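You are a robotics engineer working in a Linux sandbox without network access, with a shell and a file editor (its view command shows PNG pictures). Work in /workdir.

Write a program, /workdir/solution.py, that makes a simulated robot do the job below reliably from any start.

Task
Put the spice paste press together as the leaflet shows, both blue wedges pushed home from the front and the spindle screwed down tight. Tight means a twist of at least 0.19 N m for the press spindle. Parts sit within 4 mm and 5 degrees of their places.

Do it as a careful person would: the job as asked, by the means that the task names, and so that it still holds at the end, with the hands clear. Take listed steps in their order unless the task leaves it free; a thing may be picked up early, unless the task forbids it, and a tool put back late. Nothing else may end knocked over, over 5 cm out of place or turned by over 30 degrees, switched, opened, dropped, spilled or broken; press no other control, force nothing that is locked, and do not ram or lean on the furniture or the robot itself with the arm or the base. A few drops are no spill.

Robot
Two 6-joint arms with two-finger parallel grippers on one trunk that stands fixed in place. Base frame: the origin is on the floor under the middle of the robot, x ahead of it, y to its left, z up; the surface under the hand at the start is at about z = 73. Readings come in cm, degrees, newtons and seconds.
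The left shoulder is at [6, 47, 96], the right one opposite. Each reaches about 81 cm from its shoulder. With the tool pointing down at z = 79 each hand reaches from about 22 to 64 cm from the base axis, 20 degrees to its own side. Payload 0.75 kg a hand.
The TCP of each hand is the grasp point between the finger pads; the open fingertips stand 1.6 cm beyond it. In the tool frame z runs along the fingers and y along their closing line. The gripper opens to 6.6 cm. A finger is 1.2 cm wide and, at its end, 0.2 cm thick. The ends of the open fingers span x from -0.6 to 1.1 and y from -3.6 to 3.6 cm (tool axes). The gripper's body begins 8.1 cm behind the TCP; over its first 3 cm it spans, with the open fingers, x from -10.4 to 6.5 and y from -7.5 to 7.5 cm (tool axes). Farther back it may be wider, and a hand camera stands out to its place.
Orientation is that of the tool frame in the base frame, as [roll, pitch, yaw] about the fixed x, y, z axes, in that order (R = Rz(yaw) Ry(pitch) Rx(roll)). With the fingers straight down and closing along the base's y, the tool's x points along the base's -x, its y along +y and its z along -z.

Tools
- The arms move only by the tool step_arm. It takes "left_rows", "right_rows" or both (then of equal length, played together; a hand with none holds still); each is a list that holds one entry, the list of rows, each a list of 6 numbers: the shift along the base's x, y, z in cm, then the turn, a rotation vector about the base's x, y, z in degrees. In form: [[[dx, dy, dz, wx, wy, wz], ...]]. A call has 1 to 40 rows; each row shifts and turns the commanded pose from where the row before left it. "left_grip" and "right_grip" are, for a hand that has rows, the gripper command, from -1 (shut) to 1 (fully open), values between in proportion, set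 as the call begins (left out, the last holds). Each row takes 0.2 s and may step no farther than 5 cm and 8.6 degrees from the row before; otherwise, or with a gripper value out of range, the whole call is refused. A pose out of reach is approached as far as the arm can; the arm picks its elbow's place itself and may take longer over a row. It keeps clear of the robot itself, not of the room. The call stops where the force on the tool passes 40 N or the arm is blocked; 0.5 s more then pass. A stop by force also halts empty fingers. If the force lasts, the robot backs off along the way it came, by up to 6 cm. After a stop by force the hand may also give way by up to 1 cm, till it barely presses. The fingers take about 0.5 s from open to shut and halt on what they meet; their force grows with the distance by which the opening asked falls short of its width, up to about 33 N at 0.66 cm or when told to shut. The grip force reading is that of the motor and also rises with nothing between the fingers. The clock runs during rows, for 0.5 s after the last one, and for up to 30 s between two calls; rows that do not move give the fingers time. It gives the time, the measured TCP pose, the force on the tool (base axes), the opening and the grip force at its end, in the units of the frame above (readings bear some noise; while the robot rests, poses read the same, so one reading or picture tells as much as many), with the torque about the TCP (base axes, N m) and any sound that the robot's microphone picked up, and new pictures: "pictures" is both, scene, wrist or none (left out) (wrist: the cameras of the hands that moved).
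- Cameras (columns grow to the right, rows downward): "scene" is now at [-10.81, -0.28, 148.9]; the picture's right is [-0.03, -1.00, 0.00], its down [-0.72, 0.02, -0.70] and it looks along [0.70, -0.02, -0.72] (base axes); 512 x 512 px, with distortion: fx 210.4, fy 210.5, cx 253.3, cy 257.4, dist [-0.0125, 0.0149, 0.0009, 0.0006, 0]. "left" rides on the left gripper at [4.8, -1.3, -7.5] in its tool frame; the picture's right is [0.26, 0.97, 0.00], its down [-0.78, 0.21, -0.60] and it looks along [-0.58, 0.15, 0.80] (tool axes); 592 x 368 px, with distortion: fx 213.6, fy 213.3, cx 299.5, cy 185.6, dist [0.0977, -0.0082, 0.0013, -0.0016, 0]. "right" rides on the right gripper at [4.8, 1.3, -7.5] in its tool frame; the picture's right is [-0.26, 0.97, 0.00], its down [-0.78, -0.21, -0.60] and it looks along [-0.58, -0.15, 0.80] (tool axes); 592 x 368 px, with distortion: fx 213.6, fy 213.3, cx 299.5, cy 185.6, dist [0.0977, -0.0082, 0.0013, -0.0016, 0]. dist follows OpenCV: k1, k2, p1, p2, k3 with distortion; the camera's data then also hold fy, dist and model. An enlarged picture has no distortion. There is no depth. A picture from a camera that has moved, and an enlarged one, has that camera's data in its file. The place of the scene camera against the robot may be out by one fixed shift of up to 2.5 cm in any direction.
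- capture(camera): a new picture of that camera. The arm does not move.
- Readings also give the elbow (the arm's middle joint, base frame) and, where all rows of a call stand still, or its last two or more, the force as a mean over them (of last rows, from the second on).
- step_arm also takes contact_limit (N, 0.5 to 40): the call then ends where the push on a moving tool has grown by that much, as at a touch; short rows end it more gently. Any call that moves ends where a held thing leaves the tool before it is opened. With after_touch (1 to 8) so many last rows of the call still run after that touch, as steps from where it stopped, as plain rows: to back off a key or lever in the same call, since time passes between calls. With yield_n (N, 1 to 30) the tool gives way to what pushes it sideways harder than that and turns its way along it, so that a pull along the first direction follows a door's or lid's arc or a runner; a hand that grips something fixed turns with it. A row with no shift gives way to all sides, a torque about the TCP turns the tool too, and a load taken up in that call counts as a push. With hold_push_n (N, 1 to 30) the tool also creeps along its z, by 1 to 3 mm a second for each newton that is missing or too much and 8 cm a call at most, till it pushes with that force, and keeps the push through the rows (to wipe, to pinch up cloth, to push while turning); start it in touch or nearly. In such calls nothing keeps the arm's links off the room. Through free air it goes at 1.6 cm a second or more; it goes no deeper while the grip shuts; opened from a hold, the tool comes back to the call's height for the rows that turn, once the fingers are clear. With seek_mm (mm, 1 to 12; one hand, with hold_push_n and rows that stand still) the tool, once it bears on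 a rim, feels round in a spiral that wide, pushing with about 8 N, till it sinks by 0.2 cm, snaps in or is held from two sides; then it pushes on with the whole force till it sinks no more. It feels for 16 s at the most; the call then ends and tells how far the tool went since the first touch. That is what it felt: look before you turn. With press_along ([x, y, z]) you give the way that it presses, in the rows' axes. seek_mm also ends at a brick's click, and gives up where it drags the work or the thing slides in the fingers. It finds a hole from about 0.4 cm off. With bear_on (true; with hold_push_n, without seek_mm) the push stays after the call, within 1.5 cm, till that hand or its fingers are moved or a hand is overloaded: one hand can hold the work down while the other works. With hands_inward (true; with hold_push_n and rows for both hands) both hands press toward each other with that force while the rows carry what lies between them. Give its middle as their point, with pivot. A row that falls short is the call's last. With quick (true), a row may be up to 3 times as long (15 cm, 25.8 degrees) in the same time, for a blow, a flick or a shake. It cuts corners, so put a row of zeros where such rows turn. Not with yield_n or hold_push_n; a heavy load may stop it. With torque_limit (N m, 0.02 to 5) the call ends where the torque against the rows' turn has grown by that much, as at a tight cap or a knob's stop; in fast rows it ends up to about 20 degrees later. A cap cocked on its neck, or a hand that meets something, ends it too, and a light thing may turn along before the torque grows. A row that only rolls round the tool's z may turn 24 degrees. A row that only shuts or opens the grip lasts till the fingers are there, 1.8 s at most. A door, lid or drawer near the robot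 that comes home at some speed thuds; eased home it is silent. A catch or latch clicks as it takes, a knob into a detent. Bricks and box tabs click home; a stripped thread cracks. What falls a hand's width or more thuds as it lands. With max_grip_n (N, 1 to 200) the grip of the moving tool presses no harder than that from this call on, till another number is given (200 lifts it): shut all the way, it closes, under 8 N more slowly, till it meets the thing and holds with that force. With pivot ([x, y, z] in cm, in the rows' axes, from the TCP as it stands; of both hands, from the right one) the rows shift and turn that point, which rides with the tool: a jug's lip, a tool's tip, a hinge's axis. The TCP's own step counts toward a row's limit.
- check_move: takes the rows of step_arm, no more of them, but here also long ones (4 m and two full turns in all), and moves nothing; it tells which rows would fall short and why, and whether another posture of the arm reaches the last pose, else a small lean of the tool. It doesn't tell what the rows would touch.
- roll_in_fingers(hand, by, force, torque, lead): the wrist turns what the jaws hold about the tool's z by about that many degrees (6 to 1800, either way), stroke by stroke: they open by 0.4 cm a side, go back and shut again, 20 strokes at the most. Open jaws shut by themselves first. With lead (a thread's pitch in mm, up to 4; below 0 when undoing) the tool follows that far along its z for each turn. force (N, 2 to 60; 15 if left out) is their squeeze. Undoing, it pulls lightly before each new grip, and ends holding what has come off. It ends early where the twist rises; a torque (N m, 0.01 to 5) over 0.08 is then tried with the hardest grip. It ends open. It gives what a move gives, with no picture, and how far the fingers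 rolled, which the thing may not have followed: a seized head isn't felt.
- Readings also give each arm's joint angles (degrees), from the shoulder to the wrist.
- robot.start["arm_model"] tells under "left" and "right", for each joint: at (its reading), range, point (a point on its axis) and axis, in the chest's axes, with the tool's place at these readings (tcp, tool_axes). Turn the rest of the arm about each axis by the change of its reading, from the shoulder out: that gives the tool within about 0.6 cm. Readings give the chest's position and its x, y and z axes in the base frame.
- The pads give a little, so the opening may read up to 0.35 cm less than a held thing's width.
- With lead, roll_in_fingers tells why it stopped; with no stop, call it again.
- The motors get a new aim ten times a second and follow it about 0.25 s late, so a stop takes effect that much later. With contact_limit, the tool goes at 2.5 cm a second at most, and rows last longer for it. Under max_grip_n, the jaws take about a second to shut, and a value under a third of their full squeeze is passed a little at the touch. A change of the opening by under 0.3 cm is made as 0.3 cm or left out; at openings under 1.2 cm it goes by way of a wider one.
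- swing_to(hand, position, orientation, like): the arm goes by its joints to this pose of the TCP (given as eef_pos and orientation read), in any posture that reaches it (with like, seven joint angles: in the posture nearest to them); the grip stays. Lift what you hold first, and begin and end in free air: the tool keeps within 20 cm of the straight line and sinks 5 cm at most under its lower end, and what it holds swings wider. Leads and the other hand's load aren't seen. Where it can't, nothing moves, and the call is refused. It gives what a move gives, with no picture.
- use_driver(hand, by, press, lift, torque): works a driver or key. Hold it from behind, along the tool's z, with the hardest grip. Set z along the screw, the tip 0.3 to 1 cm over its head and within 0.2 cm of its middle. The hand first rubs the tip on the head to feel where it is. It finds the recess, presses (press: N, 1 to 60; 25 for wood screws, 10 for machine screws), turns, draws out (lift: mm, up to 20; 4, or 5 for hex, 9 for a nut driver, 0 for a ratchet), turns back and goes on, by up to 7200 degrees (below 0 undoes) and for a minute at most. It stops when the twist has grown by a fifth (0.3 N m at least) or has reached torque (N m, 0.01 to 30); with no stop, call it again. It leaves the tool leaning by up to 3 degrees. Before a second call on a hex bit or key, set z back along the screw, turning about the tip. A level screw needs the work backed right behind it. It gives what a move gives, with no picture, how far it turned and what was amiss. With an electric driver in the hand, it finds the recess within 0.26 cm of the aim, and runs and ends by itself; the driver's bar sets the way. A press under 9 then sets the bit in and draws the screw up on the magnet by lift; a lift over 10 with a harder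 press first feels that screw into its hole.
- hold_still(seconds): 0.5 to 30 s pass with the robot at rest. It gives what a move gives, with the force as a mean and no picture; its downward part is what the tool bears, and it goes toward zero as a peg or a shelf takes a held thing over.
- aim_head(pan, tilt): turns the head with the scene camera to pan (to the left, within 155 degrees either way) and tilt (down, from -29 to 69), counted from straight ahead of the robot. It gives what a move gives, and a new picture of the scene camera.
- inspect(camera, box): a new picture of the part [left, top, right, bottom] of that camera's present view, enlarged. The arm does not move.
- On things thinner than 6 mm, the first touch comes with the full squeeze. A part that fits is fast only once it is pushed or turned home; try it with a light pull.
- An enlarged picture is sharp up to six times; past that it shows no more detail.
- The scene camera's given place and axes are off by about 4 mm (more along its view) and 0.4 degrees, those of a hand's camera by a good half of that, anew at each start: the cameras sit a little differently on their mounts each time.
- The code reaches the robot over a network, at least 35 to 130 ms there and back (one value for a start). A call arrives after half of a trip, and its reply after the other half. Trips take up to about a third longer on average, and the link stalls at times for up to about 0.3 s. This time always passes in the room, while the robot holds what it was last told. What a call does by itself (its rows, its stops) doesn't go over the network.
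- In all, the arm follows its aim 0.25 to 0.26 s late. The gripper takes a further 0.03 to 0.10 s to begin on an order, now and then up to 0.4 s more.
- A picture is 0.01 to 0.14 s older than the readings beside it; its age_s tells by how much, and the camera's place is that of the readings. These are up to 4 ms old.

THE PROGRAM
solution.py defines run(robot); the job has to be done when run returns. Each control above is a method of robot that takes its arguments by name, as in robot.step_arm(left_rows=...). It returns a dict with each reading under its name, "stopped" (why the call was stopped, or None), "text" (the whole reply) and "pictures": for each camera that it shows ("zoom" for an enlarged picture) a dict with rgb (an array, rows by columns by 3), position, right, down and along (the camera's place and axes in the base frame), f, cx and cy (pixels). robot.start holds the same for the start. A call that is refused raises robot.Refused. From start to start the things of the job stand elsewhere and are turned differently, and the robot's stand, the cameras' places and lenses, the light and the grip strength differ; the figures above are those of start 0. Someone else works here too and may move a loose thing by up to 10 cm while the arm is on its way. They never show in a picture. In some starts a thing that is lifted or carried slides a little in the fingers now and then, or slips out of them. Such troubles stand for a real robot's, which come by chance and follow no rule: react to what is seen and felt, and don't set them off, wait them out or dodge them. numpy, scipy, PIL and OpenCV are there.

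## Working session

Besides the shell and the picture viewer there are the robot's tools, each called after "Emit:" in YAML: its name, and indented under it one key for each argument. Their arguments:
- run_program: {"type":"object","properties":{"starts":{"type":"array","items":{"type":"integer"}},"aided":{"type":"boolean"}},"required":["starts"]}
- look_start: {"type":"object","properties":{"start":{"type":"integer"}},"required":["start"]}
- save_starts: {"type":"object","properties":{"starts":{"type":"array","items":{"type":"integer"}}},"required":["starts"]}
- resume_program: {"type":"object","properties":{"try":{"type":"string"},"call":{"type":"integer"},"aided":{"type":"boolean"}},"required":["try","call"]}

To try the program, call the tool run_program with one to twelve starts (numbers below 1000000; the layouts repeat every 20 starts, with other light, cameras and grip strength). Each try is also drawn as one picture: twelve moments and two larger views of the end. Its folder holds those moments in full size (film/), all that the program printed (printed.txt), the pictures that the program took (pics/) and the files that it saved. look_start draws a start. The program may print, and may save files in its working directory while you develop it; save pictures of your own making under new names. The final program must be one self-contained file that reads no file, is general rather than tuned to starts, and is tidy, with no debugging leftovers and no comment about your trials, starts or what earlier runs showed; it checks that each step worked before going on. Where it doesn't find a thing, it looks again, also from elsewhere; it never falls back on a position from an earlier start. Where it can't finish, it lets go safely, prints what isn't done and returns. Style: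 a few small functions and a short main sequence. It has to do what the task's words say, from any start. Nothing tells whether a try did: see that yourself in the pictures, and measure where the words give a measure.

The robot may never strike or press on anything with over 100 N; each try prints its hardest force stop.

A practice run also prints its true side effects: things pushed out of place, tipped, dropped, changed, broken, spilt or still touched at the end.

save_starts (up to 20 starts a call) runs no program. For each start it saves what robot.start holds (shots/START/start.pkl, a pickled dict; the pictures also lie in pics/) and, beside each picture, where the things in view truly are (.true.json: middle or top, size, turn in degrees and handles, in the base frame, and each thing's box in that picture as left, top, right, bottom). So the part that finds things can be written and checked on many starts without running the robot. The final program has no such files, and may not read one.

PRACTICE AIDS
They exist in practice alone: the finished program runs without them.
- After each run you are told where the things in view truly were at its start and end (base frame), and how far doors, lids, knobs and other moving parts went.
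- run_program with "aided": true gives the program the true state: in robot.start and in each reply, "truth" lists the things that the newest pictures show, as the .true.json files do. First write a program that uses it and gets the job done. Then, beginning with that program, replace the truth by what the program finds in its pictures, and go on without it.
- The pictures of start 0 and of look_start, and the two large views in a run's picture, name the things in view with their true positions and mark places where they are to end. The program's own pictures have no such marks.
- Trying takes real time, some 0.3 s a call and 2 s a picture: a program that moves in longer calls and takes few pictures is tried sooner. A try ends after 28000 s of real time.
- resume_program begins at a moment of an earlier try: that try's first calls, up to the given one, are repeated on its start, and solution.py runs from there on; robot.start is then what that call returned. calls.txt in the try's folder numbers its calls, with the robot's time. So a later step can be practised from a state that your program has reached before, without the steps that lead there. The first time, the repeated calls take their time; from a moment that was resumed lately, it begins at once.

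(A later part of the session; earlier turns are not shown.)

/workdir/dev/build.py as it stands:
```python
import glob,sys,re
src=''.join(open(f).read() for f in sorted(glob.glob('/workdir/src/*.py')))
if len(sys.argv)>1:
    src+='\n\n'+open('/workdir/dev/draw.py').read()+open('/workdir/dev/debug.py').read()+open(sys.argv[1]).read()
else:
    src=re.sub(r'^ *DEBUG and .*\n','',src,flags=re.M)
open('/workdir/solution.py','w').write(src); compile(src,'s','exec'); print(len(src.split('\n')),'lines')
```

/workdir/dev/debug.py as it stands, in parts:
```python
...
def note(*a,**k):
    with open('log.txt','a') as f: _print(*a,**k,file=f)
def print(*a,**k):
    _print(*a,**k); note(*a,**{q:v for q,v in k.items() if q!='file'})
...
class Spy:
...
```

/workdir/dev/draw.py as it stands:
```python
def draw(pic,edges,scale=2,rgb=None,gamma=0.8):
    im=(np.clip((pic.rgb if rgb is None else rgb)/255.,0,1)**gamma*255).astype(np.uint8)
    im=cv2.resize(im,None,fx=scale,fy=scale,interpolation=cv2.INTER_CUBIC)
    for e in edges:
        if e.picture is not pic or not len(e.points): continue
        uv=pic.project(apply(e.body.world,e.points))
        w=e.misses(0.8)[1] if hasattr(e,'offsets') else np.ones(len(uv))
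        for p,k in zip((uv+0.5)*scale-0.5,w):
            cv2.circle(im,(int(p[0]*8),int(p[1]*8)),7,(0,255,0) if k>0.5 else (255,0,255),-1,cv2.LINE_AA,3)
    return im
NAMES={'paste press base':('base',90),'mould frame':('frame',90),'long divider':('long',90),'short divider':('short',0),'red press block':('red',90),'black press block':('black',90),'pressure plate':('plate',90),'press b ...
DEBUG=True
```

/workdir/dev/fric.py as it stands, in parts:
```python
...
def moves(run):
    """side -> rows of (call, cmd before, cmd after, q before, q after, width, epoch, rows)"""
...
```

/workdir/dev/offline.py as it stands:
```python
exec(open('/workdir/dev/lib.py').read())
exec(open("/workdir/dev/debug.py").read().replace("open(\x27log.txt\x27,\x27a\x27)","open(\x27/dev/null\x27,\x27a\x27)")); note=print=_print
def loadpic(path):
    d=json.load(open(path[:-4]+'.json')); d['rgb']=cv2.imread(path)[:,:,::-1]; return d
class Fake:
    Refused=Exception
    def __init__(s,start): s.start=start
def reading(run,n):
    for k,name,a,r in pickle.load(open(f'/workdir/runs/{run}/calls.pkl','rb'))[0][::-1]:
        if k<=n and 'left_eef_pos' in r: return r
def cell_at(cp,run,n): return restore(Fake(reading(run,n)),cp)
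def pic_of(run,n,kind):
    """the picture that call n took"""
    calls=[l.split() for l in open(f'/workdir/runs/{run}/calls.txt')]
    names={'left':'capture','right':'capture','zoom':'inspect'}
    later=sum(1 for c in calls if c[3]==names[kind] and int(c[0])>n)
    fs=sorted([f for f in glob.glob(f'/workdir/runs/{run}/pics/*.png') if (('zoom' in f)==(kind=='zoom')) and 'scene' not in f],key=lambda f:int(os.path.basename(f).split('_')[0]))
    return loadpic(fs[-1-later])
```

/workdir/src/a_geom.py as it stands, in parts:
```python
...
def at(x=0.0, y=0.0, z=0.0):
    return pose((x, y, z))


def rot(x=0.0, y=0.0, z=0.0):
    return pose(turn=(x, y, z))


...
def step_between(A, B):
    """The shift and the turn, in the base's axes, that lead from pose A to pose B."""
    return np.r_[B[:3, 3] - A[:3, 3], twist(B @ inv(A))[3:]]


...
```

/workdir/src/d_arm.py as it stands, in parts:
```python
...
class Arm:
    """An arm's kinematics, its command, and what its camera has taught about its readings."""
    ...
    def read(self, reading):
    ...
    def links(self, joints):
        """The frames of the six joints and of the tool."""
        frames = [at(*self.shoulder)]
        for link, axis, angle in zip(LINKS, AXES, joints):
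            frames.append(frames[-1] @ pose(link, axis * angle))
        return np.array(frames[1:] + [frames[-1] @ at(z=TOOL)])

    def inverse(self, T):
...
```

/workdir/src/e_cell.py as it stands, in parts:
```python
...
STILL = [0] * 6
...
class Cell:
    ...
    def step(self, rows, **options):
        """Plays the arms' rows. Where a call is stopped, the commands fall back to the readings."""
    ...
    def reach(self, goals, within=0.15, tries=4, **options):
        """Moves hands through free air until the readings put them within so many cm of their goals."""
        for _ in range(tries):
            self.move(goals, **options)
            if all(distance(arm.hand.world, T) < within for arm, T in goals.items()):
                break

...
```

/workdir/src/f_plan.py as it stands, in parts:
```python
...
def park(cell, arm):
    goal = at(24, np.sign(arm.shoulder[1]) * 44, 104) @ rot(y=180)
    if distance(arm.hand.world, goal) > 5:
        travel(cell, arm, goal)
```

View /tmp/a.jpg

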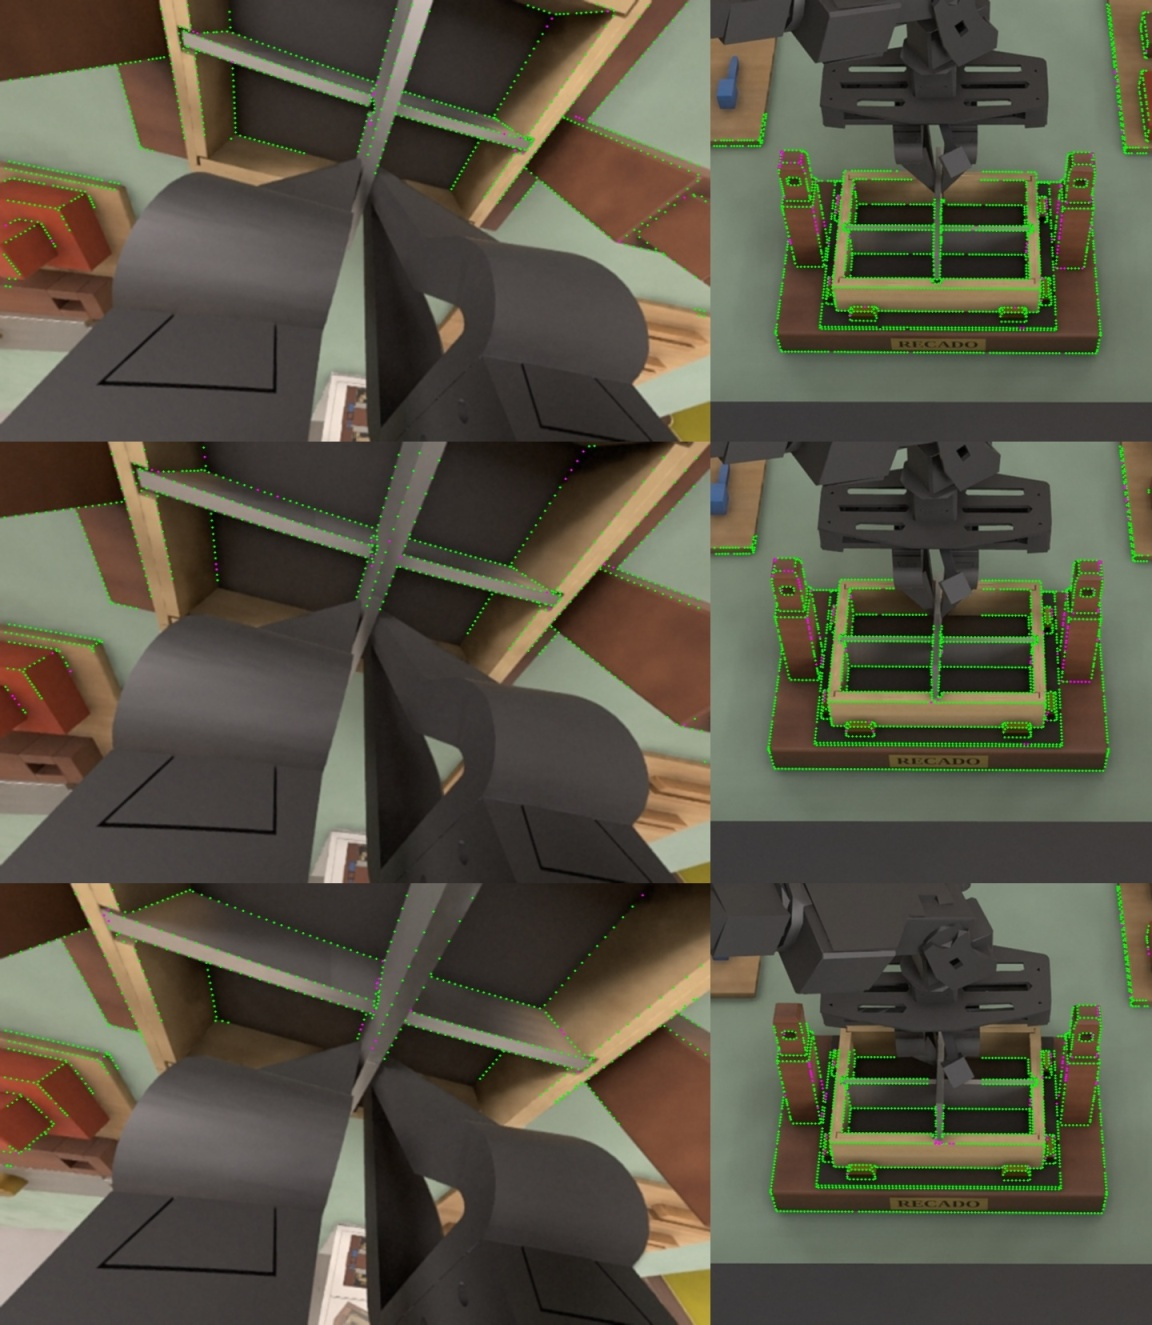

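```bash
cd /workdir; cat > /tmp/f2.py <<'E'
__name__='x'
exec(open('/workdir/dev/fric.py').read())
M=moves('028_start6')['left']
for r in M:
    if 202<=r[0]<=228 or 258<=r[0]<=279:
        c0,c1,q0,q1=r[1:7],r[7:13],r[13:19],r[19:25]
        print(int(r[0]),int(r[27]),'dc',c1-c0,'dq',q1-q0,'lag',c1-q1)
E
python3 /tmp/f2.py
```

```text
202 4 dc [ 0.03  2.04  2.03  0.82 -2.49 -0.15] dq [ 0.03  0.53  1.62  0.61 -2.19 -0.07] lag [ 0.28  0.45 -1.29 -0.55  1.14  0.45]
203 3 dc [ 0.01  0.25 -1.24 -0.8   0.8   0.26] dq [ 0.    0.27 -0.8  -0.47  0.6   0.05] lag [ 0.29  0.43 -1.72 -0.88  1.33  0.66]
204 3 dc [ 0.01 -1.15  1.13  0.72 -0.83 -0.18] dq [-0.04 -0.06  0.61  0.61 -0.59 -0.14] lag [ 0.34 -0.66 -1.2  -0.77  1.09  0.62]
207 3 dc [-0.03  1.65  0.83 -0.72 -1.36 -0.07] dq [ 0.05  0.49  1.13 -0.7  -1.52  0.07] lag [ 0.26  0.5  -1.5  -0.8   1.24  0.48]
208 3 dc [-0.24 -1.14 -1.27  0.91  0.8  -0.28] dq [-0.15 -0.   -0.75  0.74  0.38 -0.4 ] lag [ 0.17 -0.64 -2.02 -0.63  1.67  0.61]
209 3 dc [ 0.46  0.02  1.13 -0.81 -0.68  0.66] dq [ 0.26  0.03  0.14 -0.63  0.    0.58] lag [ 0.37 -0.65 -1.03 -0.82  0.98  0.69]
210 3 dc [-0.52 -0.    0.12  0.83 -0.09 -0.61] dq [-0.3  -0.02  0.15  0.53 -0.11 -0.08] lag [ 0.15 -0.63 -1.06 -0.52  1.    0.16]
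211 3 dc [ 0.49  0.03 -0.44 -0.74  0.29 -0.14] dq [ 0.11 -0.03 -0.11 -0.34  0.23 -0.47] lag [ 0.53 -0.58 -1.4  -0.92  1.06  0.5 ]
214 3 dc [-0.18  0.17 -0.13  0.63  0.04  0.73] dq [ 0.04  0.03 -0.17  0.57  0.01  0.54] lag [ 0.31 -0.43 -1.36 -0.86  1.09  0.68]
215 3 dc [-0.01  0.11  0.07 -0.95 -0.05 -0.57] dq [-0.03  0.   -0.03 -0.92  0.03 -0.32] lag [ 0.33 -0.33 -1.26 -0.89  1.01  0.43]
216 3 dc [ 0.01  0.11  0.53  0.89 -0.35  0.55] dq [ 0.03  0.06  0.01  0.48 -0.14  0.37] lag [ 0.32 -0.28 -0.74 -0.48  0.79  0.62]
217 3 dc [-0.01  0.06  0.08 -0.34  0.33 -0.6 ] dq [-0.03 -0.09  0.44  0.02 -0.12 -0.53] lag [ 0.34 -0.12 -1.1  -0.83  1.25  0.55]
218 3 dc [ 0.01  0.15 -1.17 -0.36  0.44  0.65] dq [ 0.02  0.07 -0.54 -0.4   0.26  0.66] lag [ 0.32 -0.04 -1.73 -0.79  1.43  0.54]
221 3 dc [-0.01  0.06  1.09  0.82 -0.73 -0.66] dq [-0.03 -0.01  0.43  0.51 -0.4  -0.61] lag [ 0.35  0.03 -1.08 -0.49  1.1   0.48]
222 3 dc [ 0.01  0.1  -1.07 -0.74  0.8   0.61] dq [ 0.03 -0.04 -0.36 -0.16  0.52  0.39] lag [ 0.33  0.18 -1.79 -1.06  1.38  0.69]
223 3 dc [-0.01  0.1   1.03  0.27 -0.79 -0.52] dq [ 0.02  0.09  0.34 -0.1  -0.37 -0.35] lag [ 0.3   0.19 -1.09 -0.69  0.96  0.52]
224 3 dc [-0.02  0.07 -1.06  0.34  0.7   0.59] dq [-0.02 -0.02 -0.25  0.22  0.01  0.7 ] lag [ 0.3   0.29 -1.9  -0.57  1.65  0.41]
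225 3 dc [-0.01  0.06  0.52 -0.71  0.06 -0.79] dq [-0.01  0.02 -0.1  -0.25  0.48 -0.81] lag [ 0.3   0.32 -1.29 -1.02  1.23  0.43]
228 6 dc [ 0.01  2.17  1.35  0.68 -2.56  0.65] dq [ 0.1   1.83  0.6   0.21 -2.19  0.41] lag [ 0.21  0.66 -0.54 -0.55  0.85  0.67]
258 3 dc [-0.51 -1.01 -0.59  0.38  1.1  -0.66] dq [-0.04  0.08 -0.92 -0.22  0.72  0.26] lag [ 0.03 -0.88 -1.26 -1.07  1.13  0.75]
259 3 dc [-0.04  0.02  1.14  0.47  0.08 -0.26] dq [-0.1  -0.05  0.46  0.42  0.39 -0.16] lag [ 0.09 -0.82 -0.59 -1.03  0.82  0.65]
260 3 dc [ 0.43  0.07 -1.01 -0.74 -0.79 -0.14] dq [ 0.2  -0.05 -0.32 -0.67 -0.3  -0.5 ] lag [ 0.32 -0.69 -1.27 -1.1   0.32  1.01]
261 3 dc [-0.51  0.09  1.03  0.94  0.32  0.65] dq [-0.2   0.01  0.35  0.74 -0.04  0.56] lag [ 0.01 -0.6  -0.59 -0.9   0.68  1.11]
262 3 dc [ 0.43  0.1  -1.02 -0.76  0.34 -0.64] dq [ 0.06  0.06 -0.55 -0.34  0.51 -0.34] lag [ 0.38 -0.55 -1.06 -1.32  0.51  0.8 ]
265 3 dc [-0.23 -0.03  1.44  0.98 -1.23  0.19] dq [ 0.01 -0.04  0.9   0.68 -1.22  0.12] lag [ 0.13 -0.54 -0.51 -1.02  0.5   0.87]
266 3 dc [-0.24  0.04 -1.08 -0.75  0.92 -0.36] dq [-0.18  0.02 -0.06 -0.26  0.27 -0.42] lag [ 0.08 -0.52 -1.53 -1.51  1.16  0.93]
267 3 dc [ 0.49  0.02 -0.14  0.31  0.14  0.63] dq [ 0.19  0.02 -0.1   0.12  0.12  0.22] lag [ 0.38 -0.52 -1.57 -1.32  1.18  1.35]
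268 3 dc [-0.44  0.   -0.06 -0.37  0.06  0.03] dq [-0.11  0.   -0.65 -0.48  0.77  0.38] lag [ 0.04 -0.52 -0.98 -1.21  0.47  0.99]
269 3 dc [ 0.43 -0.01  1.31  0.85 -1.1  -0.65] dq [ 0.17  0.03  0.64  0.73 -0.8  -0.76] lag [ 0.3  -0.56 -0.31 -1.09  0.17  1.1 ]
272 3 dc [-0.41  0.04 -1.19 -1.13  0.96  0.85] dq [-0.16 -0.06 -0.22 -0.98  0.23  1.12] lag [ 0.05 -0.46 -1.28 -1.25  0.9   0.82]
273 3 dc [ 0.48  0.05  0.4   0.83  0.09 -0.84] dq [ 0.25  0.05 -0.06  0.48  0.1  -0.97] lag [ 0.28 -0.46 -0.81 -0.89  0.89  0.95]
274 3 dc [-0.49  0.03 -0.01 -0.71 -0.26  0.72] dq [-0.22 -0.03  0.13 -0.57 -0.13  0.92] lag [ 0.01 -0.4  -0.95 -1.04  0.76  0.75]
275 3 dc [ 0.46  0.05 -0.55  0.89  0.41 -0.81] dq [ 0.17  0.07 -0.21  0.97  0.32 -0.76] lag [ 0.3  -0.43 -1.3  -1.12  0.85  0.7 ]
276 3 dc [-0.46 -0.01  0.5  -1.   -0.69  0.61] dq [-0.28 -0.04  0.1  -0.66 -0.28 -0.04] lag [ 0.12 -0.4  -0.9  -1.46  0.44  1.36]
279 6 dc [ 0.46  2.35  1.19  1.77 -1.69 -1.7 ] dq [ 0.1   1.25  0.66  1.08 -1.43 -1.11] lag [ 0.48  0.7  -0.37 -0.77  0.18  0.77]
```

```bash
cd /workdir; cat > dev/t2.py <<'E'
@guarded
def run(robot,spy):
    cell=spy[0]=Cell(Spy(robot)); rng=np.random.default_rng(1); out={}
    for arm in cell.arms: park(cell,arm)
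    arm=cell.arms[0]
    T=at(34,2.5,92)@rot(y=180)@rot(z=0)
    cell.reach({arm:T},straight=False)
    def play(cmds):
        poses=[arm.links(j)[6] for j in (arm.command,*cmds)]
        arm.command=cmds[-1]
        cell.step({arm:[step_between(A,B).tolist() for A,B in zip(poses,poses[1:])]})
        return arm.command-arm.joints
    q=arm.command.copy()
    s=np.sign(arm.inverse(at(z=-1)@arm.reported)-arm.joints); print(arm.joints,arm.inverse(at(z=-1)@arm.reported)-arm.joints)
    s[[0,3,5]]=1
    for name,r,n,dwell in (('a',[0.8,3.5,2,1.2,2,1.2],1,1),('b',[0.8,3.5,2,1.2,2,1.2],2,1),('c',[0.8,3.5,2,1.2,2,1.2],4,1),('d',[0.8,3.5,2,1.2,2,1.2],8,1),('e',[0.8,3.5,2,1.2,2,1.2],2,5),('f',[1.6,4.5,3,2.4,3,2.4],3,1),('g',[0.6,3,1.4,1.0,1.2,1.0],2,1)):
        L=[];L2=[]
        for k in range(12):
            g=q+rng.uniform(-0.3,0.3,6); p=g-s*r
            L.append(play([p,p,*np.linspace(p,g,n+1)[1:],*[g]*dwell]))
            if name in 'bc':
                L2.append(play([g,g,g]))
        L=np.array(L); print(name,n,dwell,'mean',L.mean(0),'sd',L.std(0)); out[name]=L
        if L2: print('   later',(np.array(L2)-L).mean(0),(np.array(L2)-L).std(0))
    for sign in (1,-1):
        for k in range(22):
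            c=arm.command+sign*s*np.array([0.06,0.2,0.1,0.1,0.1,0.1]); lag=play([c,c]); note('ramp',sign,lag,arm.joints)
E
python3 dev/build.py dev/t2.py
```

```text
1442 lines
```

Emit:
run_program:
  starts: [0,6]

```text
start 0: the program ran to its end; ended at 112 s after 70 calls; force stops 0; side effects: none; picture: runs/030_start0/film.png
truly, at the start (base frame, cm): paste press base middle [52.0, 2.0, 80.7], turned -90.0 degrees; mould frame middle [64.2, 37.5, 75.5], turned -90.0 degrees; long divider middle [54.5, 37.5, 75.5], turned -90.0 degrees; short divider middle [48.8, 37.5, 75.5], turned -90.0 degrees; red press block middle [48.4, -17.4, 76.1], turned 2.0 degrees; red press block middle [49.0, -32.2, 76.1], turned 2.0 degrees; black press block middle [48.7, -24.8, 76.1], turned 2.0 degrees; black press block middle [49.3, -39.6, 76.1], turned 2.0 degrees; pressure plate middle [66.0, -27.7, 74.9], turned -88.0 degrees; press beam middle [57.5, -28.1, 74.9], turned -88.0 degrees; locking wedge middle [51.9, 25.0, 74.7], turned -90.0 degrees; locking wedge middle [51.9, 19.8, 74.7], turned -90.0 degrees; press spindle middle [64.5, 22.0, 77.9], turned -90.0 degrees; parts board middle [58.0, 31.5, 75.4], turned -90.0 degrees; parts board middle [57.5, -28.1, 73.4], turned -88.0 degrees
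truly, at the end (base frame, cm): paste press base middle [52.0, 2.0, 80.7], turned -90.0 degrees; mould frame middle [64.2, 37.5, 75.5], turned -90.0 degrees; long divider middle [54.5, 37.5, 75.5], turned -90.0 degrees; short divider middle [48.8, 37.5, 75.5], turned -90.0 degrees; red press block middle [48.4, -17.4, 76.1], turned 2.0 degrees; red press block middle [49.0, -32.2, 76.1], turned 2.0 degrees; black press block middle [48.7, -24.8, 76.1], turned 2.0 degrees; black press block middle [49.3, -39.6, 76.1], turned 2.0 degrees; pressure plate middle [66.0, -27.7, 74.9], turned -88.0 degrees; press beam middle [57.5, -28.1, 74.9], turned -88.0 degrees; locking wedge middle [51.9, 25.0, 74.7], turned -90.0 degrees; locking wedge middle [51.9, 19.8, 74.7], turned -90.0 degrees; press spindle middle [64.5, 22.0, 77.9], turned -90.0 degrees; parts board middle [58.0, 31.5, 75.4], turned -90.0 degrees; parts board middle [57.5, -28.1, 73.4], turned -88.0 degrees
[-57.9   37.6   60.57   0.13  82.22 -57.92] [ 0.    0.38  1.25  0.   -1.64 -0.  ]
a 1 1 mean [ 0.18  0.86 -0.25 -0.25  0.25  0.23] sd [0.11 0.24 0.6  0.07 0.4  0.2 ]
b 2 1 mean [ 0.23  0.88 -0.18 -0.25  0.24  0.19] sd [0.12 0.19 0.42 0.1  0.3  0.18]
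   later [-0.02 -0.03 -0.08 -0.02  0.04 -0.01] [0.03 0.04 0.1  0.07 0.1  0.03]
c 4 1 mean [ 0.22  0.76 -0.08 -0.19  0.13  0.23] sd [0.06 0.17 0.38 0.1  0.31 0.19]
   later [-0.01 -0.01 -0.11 -0.02  0.07  0.  ] [0.02 0.06 0.13 0.05 0.1  0.05]
EXC Refused('row 1 steps farther than a row can; nothing moved')

start 6: the program ran to its end; ended at 163 s after 91 calls; force stops 0; side effects: none; picture: runs/030_start6/film.png
truly, at the start (base frame, cm): paste press base middle [52.0, 2.0, 80.7], turned -90.0 degrees; mould frame middle [64.7, 40.3, 75.5], turned -90.0 degrees; long divider middle [55.0, 40.2, 75.5], turned -90.0 degrees; short divider middle [49.3, 40.2, 75.5], turned -90.0 degrees; red press block middle [49.3, -16.4, 76.1], turned 0.0 degrees; red press block middle [49.3, -31.2, 76.1], turned 0.0 degrees; black press block middle [49.3, -23.8, 76.1], turned 0.0 degrees; black press block middle [49.3, -38.6, 76.1], turned 0.0 degrees; pressure plate middle [66.5, -27.5, 74.9], turned -90.0 degrees; press beam middle [58.0, -27.5, 74.9], turned -90.0 degrees; locking wedge middle [52.5, 27.7, 74.7], turned -90.0 degrees; locking wedge middle [52.5, 22.5, 74.7], turned -90.0 degrees; press spindle middle [65.1, 24.8, 77.9], turned -90.0 degrees; parts board middle [58.6, 34.3, 75.4], turned -90.0 degrees
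truly, at the end (base frame, cm): paste press base middle [52.0, 2.0, 80.7], turned -90.0 degrees; mould frame middle [64.7, 40.3, 75.5], turned -90.0 degrees; long divider middle [55.0, 40.2, 75.5], turned -90.0 degrees; short divider middle [49.3, 40.2, 75.5], turned -90.0 degrees; red press block middle [49.3, -16.4, 76.1], turned 0.0 degrees; red press block middle [49.3, -31.2, 76.1], turned 0.0 degrees; black press block middle [49.3, -23.8, 76.1], turned 0.0 degrees; black press block middle [49.3, -38.6, 76.1], turned 0.0 degrees; pressure plate middle [66.5, -27.5, 74.9], turned -90.0 degrees; press beam middle [58.0, -27.5, 74.9], turned -90.0 degrees; locking wedge middle [52.5, 27.7, 74.7], turned -90.0 degrees; locking wedge middle [52.5, 22.5, 74.7], turned -90.0 degrees; press spindle middle [65.1, 24.8, 77.9], turned -90.0 degrees; parts board middle [58.0, -27.5, 73.4], turned -90.0 degrees
[-57.83  37.14  61.47  -0.21  82.   -57.9 ] [ 0.    0.4   1.23 -0.   -1.63  0.01]
a 1 1 mean [ 0.27  0.79 -0.54 -0.27  0.22  0.28] sd [0.09 0.1  0.16 0.16 0.15 0.21]
b 2 1 mean [ 0.31  0.96 -0.76 -0.21  0.28  0.34] sd [0.07 0.12 0.16 0.1  0.16 0.16]
   later [-0.01 -0.02 -0.04 -0.01  0.02 -0.01] [0.02 0.04 0.08 0.05 0.08 0.03]
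c 4 1 mean [ 0.26  0.99 -0.9  -0.23  0.44  0.32] sd [0.03 0.14 0.23 0.08 0.16 0.18]
   later [-0.01 -0.   -0.08 -0.    0.07 -0.03] [0.02 0.03 0.05 0.06 0.05 0.11]
d 8 1 mean [ 0.26  1.24 -1.09 -0.29  0.46  0.33] sd [0.08 0.15 0.23 0.14 0.23 0.14]
e 2 5 mean [ 0.24  1.25 -0.99 -0.22  0.23  0.16] sd [0.11 0.09 0.25 0.19 0.21 0.21]
EXC Refused('row 1 steps farther than a row can; nothing moved')
```

```bash
cd /workdir; cat > /tmp/f2.py <<'E'
__name__='x'
exec(open('/workdir/dev/fric.py').read())
import sys
for run in ('030_start0',):
    M=moves(run)['left']
    d={n:r for n,name,k,r in pickle.load(open(f'/workdir/runs/{run}/calls.pkl','rb'))[0]}
    arm=Arm('left',start)
    for r in M[3:45]:
        c0,c1,q0,q1=r[1:7],r[7:13],r[13:19],r[19:25]
        print(int(r[0]),int(r[27]),'lag',c1-q1,'c',c1[1:3],'cart',step_between(arm.links(q1)[6],arm.links(c1)[6]),d[int(r[0])]['left_joint angles'][1:],d[int(r[0])]['left_force'])
print(d[20]['text'])
E
python3 /tmp/f2.py
```

```text
6 4 lag [ 0.55  0.88 -1.73 -0.31  1.17  0.73] c [35.83 58.68] cart [ 0.47  0.01  0.09  0.13  0.41 -0.15] [35.0, 0.0, 60.3, -0.1, 81.7, 58.4] [1.5, -3.5, 4.9]
7 4 lag [ 0.67  0.68 -0.9  -0.34  0.42  0.67] c [35.51 58.91] cart [ 0.52  0.11 -0.15 -0.01  0.37  0.02] [34.9, 0.0, 59.8, 0.5, 82.7, 58.3] [1.0, -3.3, 3.6]
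8 4 lag [ 0.47  0.85 -1.39 -0.22  0.77  0.2 ] c [35.73 58.77] cart [ 0.44 -0.02 -0.05  0.08  0.3   0.29] [34.8, 0.0, 60.3, 0.2, 81.9, 58.0] [1.5, -2.8, 5.8]
9 4 lag [ 0.33  1.06 -2.08 -0.3   1.42  0.07] c [35.41 59.04] cart [ 0.33 -0.15  0.12  0.17  0.46  0.28] [34.3, 0.0, 61.2, 0.4, 81.5, 57.5] [1.7, -2.7, 4.0]
10 4 lag [ 0.28  0.45 -0.87 -0.25  0.49  0.17] c [35.69 58.91] cart [ 0.24 -0.03  0.04 -0.07  0.24  0.13] [35.2, 0.0, 59.9, 0.4, 82.1, 57.6] [-1.7, 1.5, 3.1]
11 4 lag [ 0.4   0.64 -1.11 -0.23  0.79  0.14] c [35.33 58.95] cart [ 0.32  0.03 -0.01  0.15  0.36  0.27] [34.7, 0.0, 60.0, 0.0, 82.2, 57.6] [2.5, -3.0, 4.7]
12 4 lag [ 0.28  0.52 -0.9  -0.24  0.61  0.23] c [35.57 58.87] cart [ 0.21 -0.02 -0.    0.07  0.32  0.06] [35.0, 0.0, 59.9, 0.5, 82.4, 57.7] [1.0, -3.3, 4.3]
13 4 lag [ 0.35  0.59 -1.12 -0.18  0.63  0.54] c [35.41 59.09] cart [ 0.33 -0.03  0.04 -0.    0.19 -0.17] [34.8, 0.0, 60.3, 0.3, 82.3, 58.1] [0.0, -2.6, 5.1]
14 4 lag [ 0.43  1.35 -3.02 -0.23  1.84  0.44] c [35.74 59.01] cart [ 0.55 -0.27  0.35  0.03  0.27  0.01] [34.4, 0.0, 61.9, 0.1, 81.0, 57.9] [2.8, -4.5, 3.8]
15 4 lag [ 0.45  0.89 -1.33 -0.19  0.69  0.33] c [35.31 59.1 ] cart [ 0.43 -0.04 -0.12  0.11  0.28  0.13] [34.4, 0.0, 60.5, 0.1, 82.5, 58.0] [0.9, -4.1, 3.9]
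16 4 lag [ 0.55  0.76 -1.5  -0.26  1.02  0.36] c [35.27 58.96] cart [0.47 0.04 0.09 0.1  0.35 0.21] [34.5, 0.0, 60.5, 0.1, 82.1, 58.2] [-2.6, 4.1, 1.0]
17 4 lag [ 0.49  0.63 -1.16 -0.08  0.72  0.36] c [35.63 59.08] cart [0.46 0.07 0.03 0.13 0.16 0.14] [35.0, 0.0, 60.3, 0.1, 82.0, 58.1] [-0.5, -0.2, 2.6]
18 5 lag [ 0.57  0.54 -0.97 -0.12  0.73  0.23] c [35.51 58.93] cart [0.47 0.16 0.01 0.18 0.25 0.34] [35.0, 0.0, 59.9, 0.6, 82.3, 57.7] [2.2, -3.6, 3.7]
19 3 lag [ 0.55  0.53 -1.24 -0.18  0.92  0.22] c [35.51 58.93] cart [0.46 0.11 0.16 0.08 0.25 0.34] [35.0, 0.0, 60.1, 0.6, 82.2, 57.7] [1.3, -3.0, 3.9]
20 5 lag [ 0.59  0.88 -1.57 -0.26  1.17  0.4 ] c [35.78 58.99] cart [0.49 0.09 0.01 0.27 0.46 0.21] [34.9, 0.0, 60.5, 0.4, 82.0, 58.3] [1.5, -3.5, 5.1]
21 3 lag [ 0.55  0.8  -1.52 -0.22  1.06  0.36] c [35.78 58.99] cart [0.48 0.06 0.06 0.17 0.35 0.2 ] [35.0, 0.0, 60.6, 0.4, 82.0, 58.3] [1.7, -2.8, 4.5]
22 5 lag [ 0.61  1.07 -1.9  -0.3   1.26  0.47] c [35.3  59.07] cart [0.54 0.01 0.02 0.21 0.46 0.16] [34.2, 0.0, 61.0, 0.4, 81.6, 58.3] [0.7, -2.9, 4.6]
23 3 lag [ 0.62  1.02 -1.92 -0.36  1.24  0.48] c [35.3  59.07] cart [ 0.54 -0.01  0.07  0.11  0.46  0.16] [34.3, 0.0, 61.1, 0.4, 81.6, 58.3] [0.0, -1.0, 3.4]
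24 5 lag [ 0.42  1.04 -1.74 -0.21  0.99  0.5 ] c [35.38 58.81] cart [ 0.43 -0.1  -0.04  0.14  0.3  -0.07] [34.3, 0.0, 60.7, 0.6, 81.7, 58.2] [1.5, -2.5, 4.2]
25 3 lag [ 0.41  1.07 -1.98 -0.21  1.19  0.49] c [35.38 58.81] cart [ 0.44 -0.12  0.05  0.14  0.3  -0.07] [34.3, 0.0, 60.8, 0.5, 81.6, 58.2] [2.1, -3.3, 3.6]
26 5 lag [ 0.56  0.79 -1.16 -0.23  0.61  0.56] c [35.64 58.82] cart [ 0.49  0.04 -0.12  0.09  0.3   0.01] [34.8, 0.0, 59.9, 0.1, 82.5, 58.3] [1.6, -3.9, 5.2]
27 3 lag [ 0.57  0.75 -1.18 -0.28  0.59  0.58] c [35.64 58.82] cart [ 0.49  0.02 -0.07 -0.01  0.3   0.01] [34.9, 0.0, 60.0, 0.1, 82.5, 58.3] [0.9, -2.7, 4.1]
28 5 lag [ 0.56  0.66 -0.81 -0.34  0.39  0.45] c [35.63 59.08] cart [ 0.43  0.07 -0.18  0.03  0.4   0.13] [35.0, 0.0, 59.9, 0.2, 82.6, 58.4] [1.3, -3.3, 4.3]
29 3 lag [ 0.57  0.62 -0.83 -0.39  0.37  0.47] c [35.63 59.08] cart [ 0.43  0.05 -0.13 -0.07  0.4   0.13] [35.0, 0.0, 59.9, 0.2, 82.6, 58.4] [1.0, -2.1, 3.6]
30 5 lag [ 0.25  0.66 -1.27 -0.13  0.85 -0.05] c [35.42 58.72] cart [ 0.26 -0.06  0.06  0.13  0.24  0.3 ] [34.7, 0.0, 60.0, 0.6, 82.0, 57.5] [1.6, -3.6, 4.7]
31 3 lag [ 0.26  0.67 -1.46 -0.27  0.99 -0.03] c [35.42 58.72] cart [ 0.24 -0.1   0.15  0.03  0.33  0.3 ] [34.8, 0.0, 60.1, 0.5, 81.9, 57.5] [1.4, -1.9, 4.0]
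32 5 lag [ 0.42  0.97 -1.86 -0.13  1.26  0.14] c [35.35 58.79] cart [ 0.44 -0.04  0.08  0.24  0.3   0.28] [34.4, 0.0, 60.7, 0.4, 81.7, 57.9] [1.6, -3.2, 4.8]
33 3 lag [ 0.41  1.   -2.01 -0.13  1.38  0.13] c [35.35 58.79] cart [ 0.44 -0.06  0.13  0.24  0.3   0.28] [34.4, 0.0, 60.8, 0.4, 81.7, 57.9] [1.1, -2.2, 3.1]
34 5 lag [ 0.28  0.93 -1.75 -0.12  1.19  0.11] c [35.75 59.04] cart [ 0.32 -0.1   0.06  0.26  0.3   0.16] [34.8, 0.0, 60.7, 0.5, 81.8, 57.9] [0.3, -0.9, 3.5]
35 3 lag [ 0.25  0.82 -1.69 -0.22  1.07  0.1 ] c [35.75 59.04] cart [ 0.28 -0.15  0.13  0.06  0.29  0.16] [34.9, 0.0, 60.7, 0.3, 81.8, 57.9] [-2.4, 2.9, 2.1]
36 5 lag [ 0.5   0.67 -0.96 -0.46  0.59  0.37] c [35.39 58.75] cart [ 0.34  0.03 -0.12  0.02  0.53  0.16] [34.7, 0.0, 59.7, 0.2, 82.2, 58.0] [1.5, -3.4, 3.6]
37 3 lag [ 0.42  0.63 -0.98 -0.37  0.6   0.28] c [35.39 58.75] cart [ 0.3   0.   -0.07  0.02  0.43  0.16] [34.7, 0.0, 59.8, 0.2, 82.2, 58.0] [1.5, -0.7, 4.5]
38 5 lag [ 0.45  0.44 -0.68 -0.17  0.42  0.13] c [35.72 59.07] cart [ 0.36  0.1  -0.05  0.06  0.23  0.33] [35.3, 0.0, 59.8, 0.1, 82.6, 57.6] [1.9, -2.9, 5.0]
39 3 lag [ 0.44  0.45 -0.8  -0.17  0.52  0.12] c [35.72 59.07] cart [0.36 0.09 0.   0.06 0.23 0.33] [35.3, 0.0, 59.8, 0.1, 82.5, 57.6] [1.1, -2.5, 5.3]
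40 5 lag [ 0.61  0.91 -1.7  -0.33  0.95  0.37] c [35.57 58.62] cart [ 0.55 -0.02  0.06 -0.03  0.35  0.27] [34.6, 0.0, 60.4, 0.2, 81.8, 58.3] [1.1, -1.6, 3.9]
41 3 lag [ 0.57  0.9  -1.77 -0.24  0.98  0.32] c [35.57 58.62] cart [ 0.55 -0.04  0.11 -0.03  0.25  0.27] [34.7, 0.0, 60.4, 0.2, 81.8, 58.3] [0.3, -0.4, 3.4]
42 7 lag [ 0.44  0.86 -1.44 -0.02  0.91  0.51] c [35.73 58.76] cart [ 0.46  0.02 -0.03  0.27  0.17 -0.07] [34.9, 0.0, 60.2, 0.3, 82.0, 58.4] [2.1, -3.3, 4.0]
43 3 lag [ 0.44  0.82 -1.46 -0.07  0.88  0.52] c [35.73 58.76] cart [ 0.46  0.    0.02  0.17  0.17 -0.08] [34.9, 0.0, 60.3, 0.2, 82.0, 58.4] [1.3, -2.3, 5.1]
44 7 lag [ 0.47  0.59 -1.38 -0.18  1.02  0.23] c [35.51 58.75] cart [0.41 0.06 0.18 0.1  0.26 0.25] [34.9, 0.0, 60.2, 0.1, 81.7, 57.7] [-2.1, 2.6, 1.1]
45 3 lag [ 0.4   0.62 -1.54 -0.09  1.09  0.15] c [35.51 58.75] cart [0.4  0.01 0.23 0.1  0.16 0.25] [34.9, 0.0, 60.2, 0.1, 81.7, 57.7] [-1.7, 2.2, 0.8]
46 7 lag [ 0.48  0.55 -1.29 -0.2   0.87  0.36] c [35.5  58.72] cart [0.42 0.04 0.18 0.01 0.22 0.14] [34.9, 0.0, 60.2, 0.0, 81.9, 57.9] [-0.6, 2.9, 1.6]
47 3 lag [ 0.48  0.56 -1.36 -0.21  0.92  0.46] c [35.5  58.72] cart [0.42 0.03 0.2  0.01 0.22 0.04] [34.9, 0.0, 60.2, 0.0, 81.9, 57.8] [-1.9, 3.3, 0.9]
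time: 35.0
left_eef_pos: [34.12, 2.29, 94.39]
left_orientation: [-177.6, 1.1, -179.3]
left_force: [1.5, -3.5, 5.1]
left_wrist_torque: [0.15, 0.2, 0.04]
left_width: 6.6
left_gripper_force: 0.1
left_joint angles: [57.7, 34.9, 0.0, 60.5, 0.4, 82.0, 58.3]
left_elbow: [17.79, 28.4, 117.19]
right_eef_pos: [23.66, -44.18, 104.46]
right_orientation: [179.3, 1.1, 179.8]
right_force: [1.7, 1.0, 0.2]
right_wrist_torque: [-0.03, 0.04, -0.07]
right_width: 6.6
right_gripper_force: 0.0
right_joint angles: [8.5, -35.4, 0.0, 124.4, 0.5, 89.8, 8.7]
right_elbow: [-6.41, -48.9, 123.91]
left joints allow a turn about the tool's z of: [230.0, -110.0]
chest position: [0.0, 0.01, 96.0]
chest axes: [[1.0, 0.0, 0.0], [0.0, 1.0, 0.0], [0.0, 0.0, 1.0]]
head pan, tilt: [-1.6, 45.9]
```

```bash
cd /workdir; cat > dev/t2.py <<'E'
@guarded
def run(robot,spy):
    cell=spy[0]=Cell(Spy(robot)); rng=np.random.default_rng(1); out={}
    for arm in cell.arms: park(cell,arm)
    arm=cell.arms[0]
    T=at(34,2.5,88)@rot(y=180)@rot(z=0)
    cell.reach({arm:T},straight=False)
    T0=arm.links(arm.command)[6]
    def series(name,make,n=14,**k):
        L=[]
        for i in range(n):
            cell.step({arm:make(i)},**k); L.append(step_between(T0,arm.reported))
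        L=np.array(L); note(name); note(L); print(name,'mean',L.mean(0),'sd',L.std(0),'dsd',np.diff(L,axis=0).std(0)/1.41)
    up=np.array([0.6,0.6,1.5,0.7,0.7,1.5])
    series('zero',lambda i:[STILL]*2)
    series('tiny',lambda i:[[0,0,0.001*(-1)**i,0,0,0],STILL])
    series('small',lambda i:[[0,0,0.03,0,0,0],[0,0,-0.03,0,0,0],STILL])
    series('runup',lambda i:[up.tolist(),STILL,(-up/2).tolist(),(-up/2).tolist(),STILL])
    series('runup+zero',lambda i:[up.tolist(),STILL,(-up/2).tolist(),(-up/2).tolist()]+[STILL]*10)
    series('taper',lambda i:[up.tolist(),STILL]+[(-up*f).tolist() for f in (0.4,0.3,0.15,0.08,0.04,0.02,0.01)]+[STILL])
    series('big',lambda i:[(3*up).tolist(),STILL,(-1.5*up).tolist(),(-1.5*up).tolist(),STILL])
    series('slow',lambda i:[up.tolist(),STILL]+[(-up/20).tolist()]*20+[STILL])
E
python3 dev/build.py dev/t2.py
```

```text
1437 lines
```

Emit:
run_program:
  starts: [0]

```text
start 0: the program ran to its end; ended at 164 s after 91 calls; force stops 0; side effects: none; picture: runs/031_start0/film.png
truly, at the start (base frame, cm): paste press base middle [52.0, 2.0, 80.7], turned -90.0 degrees; mould frame middle [64.2, 37.5, 75.5], turned -90.0 degrees; long divider middle [54.5, 37.5, 75.5], turned -90.0 degrees; short divider middle [48.8, 37.5, 75.5], turned -90.0 degrees; red press block middle [48.4, -17.4, 76.1], turned 2.0 degrees; red press block middle [49.0, -32.2, 76.1], turned 2.0 degrees; black press block middle [48.7, -24.8, 76.1], turned 2.0 degrees; black press block middle [49.3, -39.6, 76.1], turned 2.0 degrees; pressure plate middle [66.0, -27.7, 74.9], turned -88.0 degrees; press beam middle [57.5, -28.1, 74.9], turned -88.0 degrees; locking wedge middle [51.9, 25.0, 74.7], turned -90.0 degrees; locking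 wedge middle [51.9, 19.8, 74.7], turned -90.0 degrees; press spindle middle [64.5, 22.0, 77.9], turned -90.0 degrees; parts board middle [58.0, 31.5, 75.4], turned -90.0 degrees; parts board middle [57.5, -28.1, 73.4], turned -88.0 degrees
truly, at the end (base frame, cm): paste press base middle [52.0, 2.0, 80.7], turned -90.0 degrees; mould frame middle [64.2, 37.5, 75.5], turned -90.0 degrees; long divider middle [54.5, 37.5, 75.5], turned -90.0 degrees; short divider middle [48.8, 37.5, 75.5], turned -90.0 degrees; red press block middle [48.4, -17.4, 76.1], turned 2.0 degrees; red press block middle [49.0, -32.2, 76.1], turned 2.0 degrees; black press block middle [48.7, -24.8, 76.1], turned 2.0 degrees; black press block middle [49.3, -39.6, 76.1], turned 2.0 degrees; pressure plate middle [66.0, -27.7, 74.9], turned -88.0 degrees; press beam middle [57.5, -28.1, 74.9], turned -88.0 degrees; locking wedge middle [51.9, 25.0, 74.7], turned -90.0 degrees; locking wedge middle [51.9, 19.8, 74.7], turned -90.0 degrees; press spindle middle [64.5, 22.0, 77.9], turned -90.0 degrees; parts board middle [58.0, 31.5, 75.4], turned -90.0 degrees; parts board middle [57.5, -28.1, 73.4], turned -88.0 degrees
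zero mean [-0.19  0.47 -1.03  1.11  0.26 -0.1 ] sd [0.02 0.08 0.13 0.19 0.11 0.05] dsd [0.01 0.01 0.01 0.04 0.03 0.02]
tiny mean [-0.13  0.31 -0.75  0.72  0.06 -0.15] sd [0.01 0.02 0.05 0.07 0.05 0.  ] dsd [0.   0.01 0.   0.03 0.02 0.  ]
small mean [-0.14  0.3  -0.63  0.6  -0.   -0.06] sd [0.   0.   0.02 0.05 0.   0.03] dsd [0.   0.   0.   0.02 0.   0.02]
runup mean [ 0.02  0.23 -0.28  0.34 -0.1   0.36] sd [0.05 0.05 0.11 0.11 0.08 0.05] dsd [0.06 0.04 0.11 0.06 0.1  0.04]
runup+zero mean [ 0.02  0.23 -0.24  0.23 -0.11  0.33] sd [0.08 0.08 0.15 0.12 0.07 0.06] dsd [0.07 0.09 0.18 0.14 0.08 0.07]
taper mean [ 0.02  0.23 -0.08  0.29 -0.06  0.4 ] sd [0.05 0.05 0.12 0.09 0.08 0.07] dsd [0.04 0.05 0.11 0.09 0.08 0.06]
EXC Refused('row 1 steps farther than a row can; nothing moved')
```

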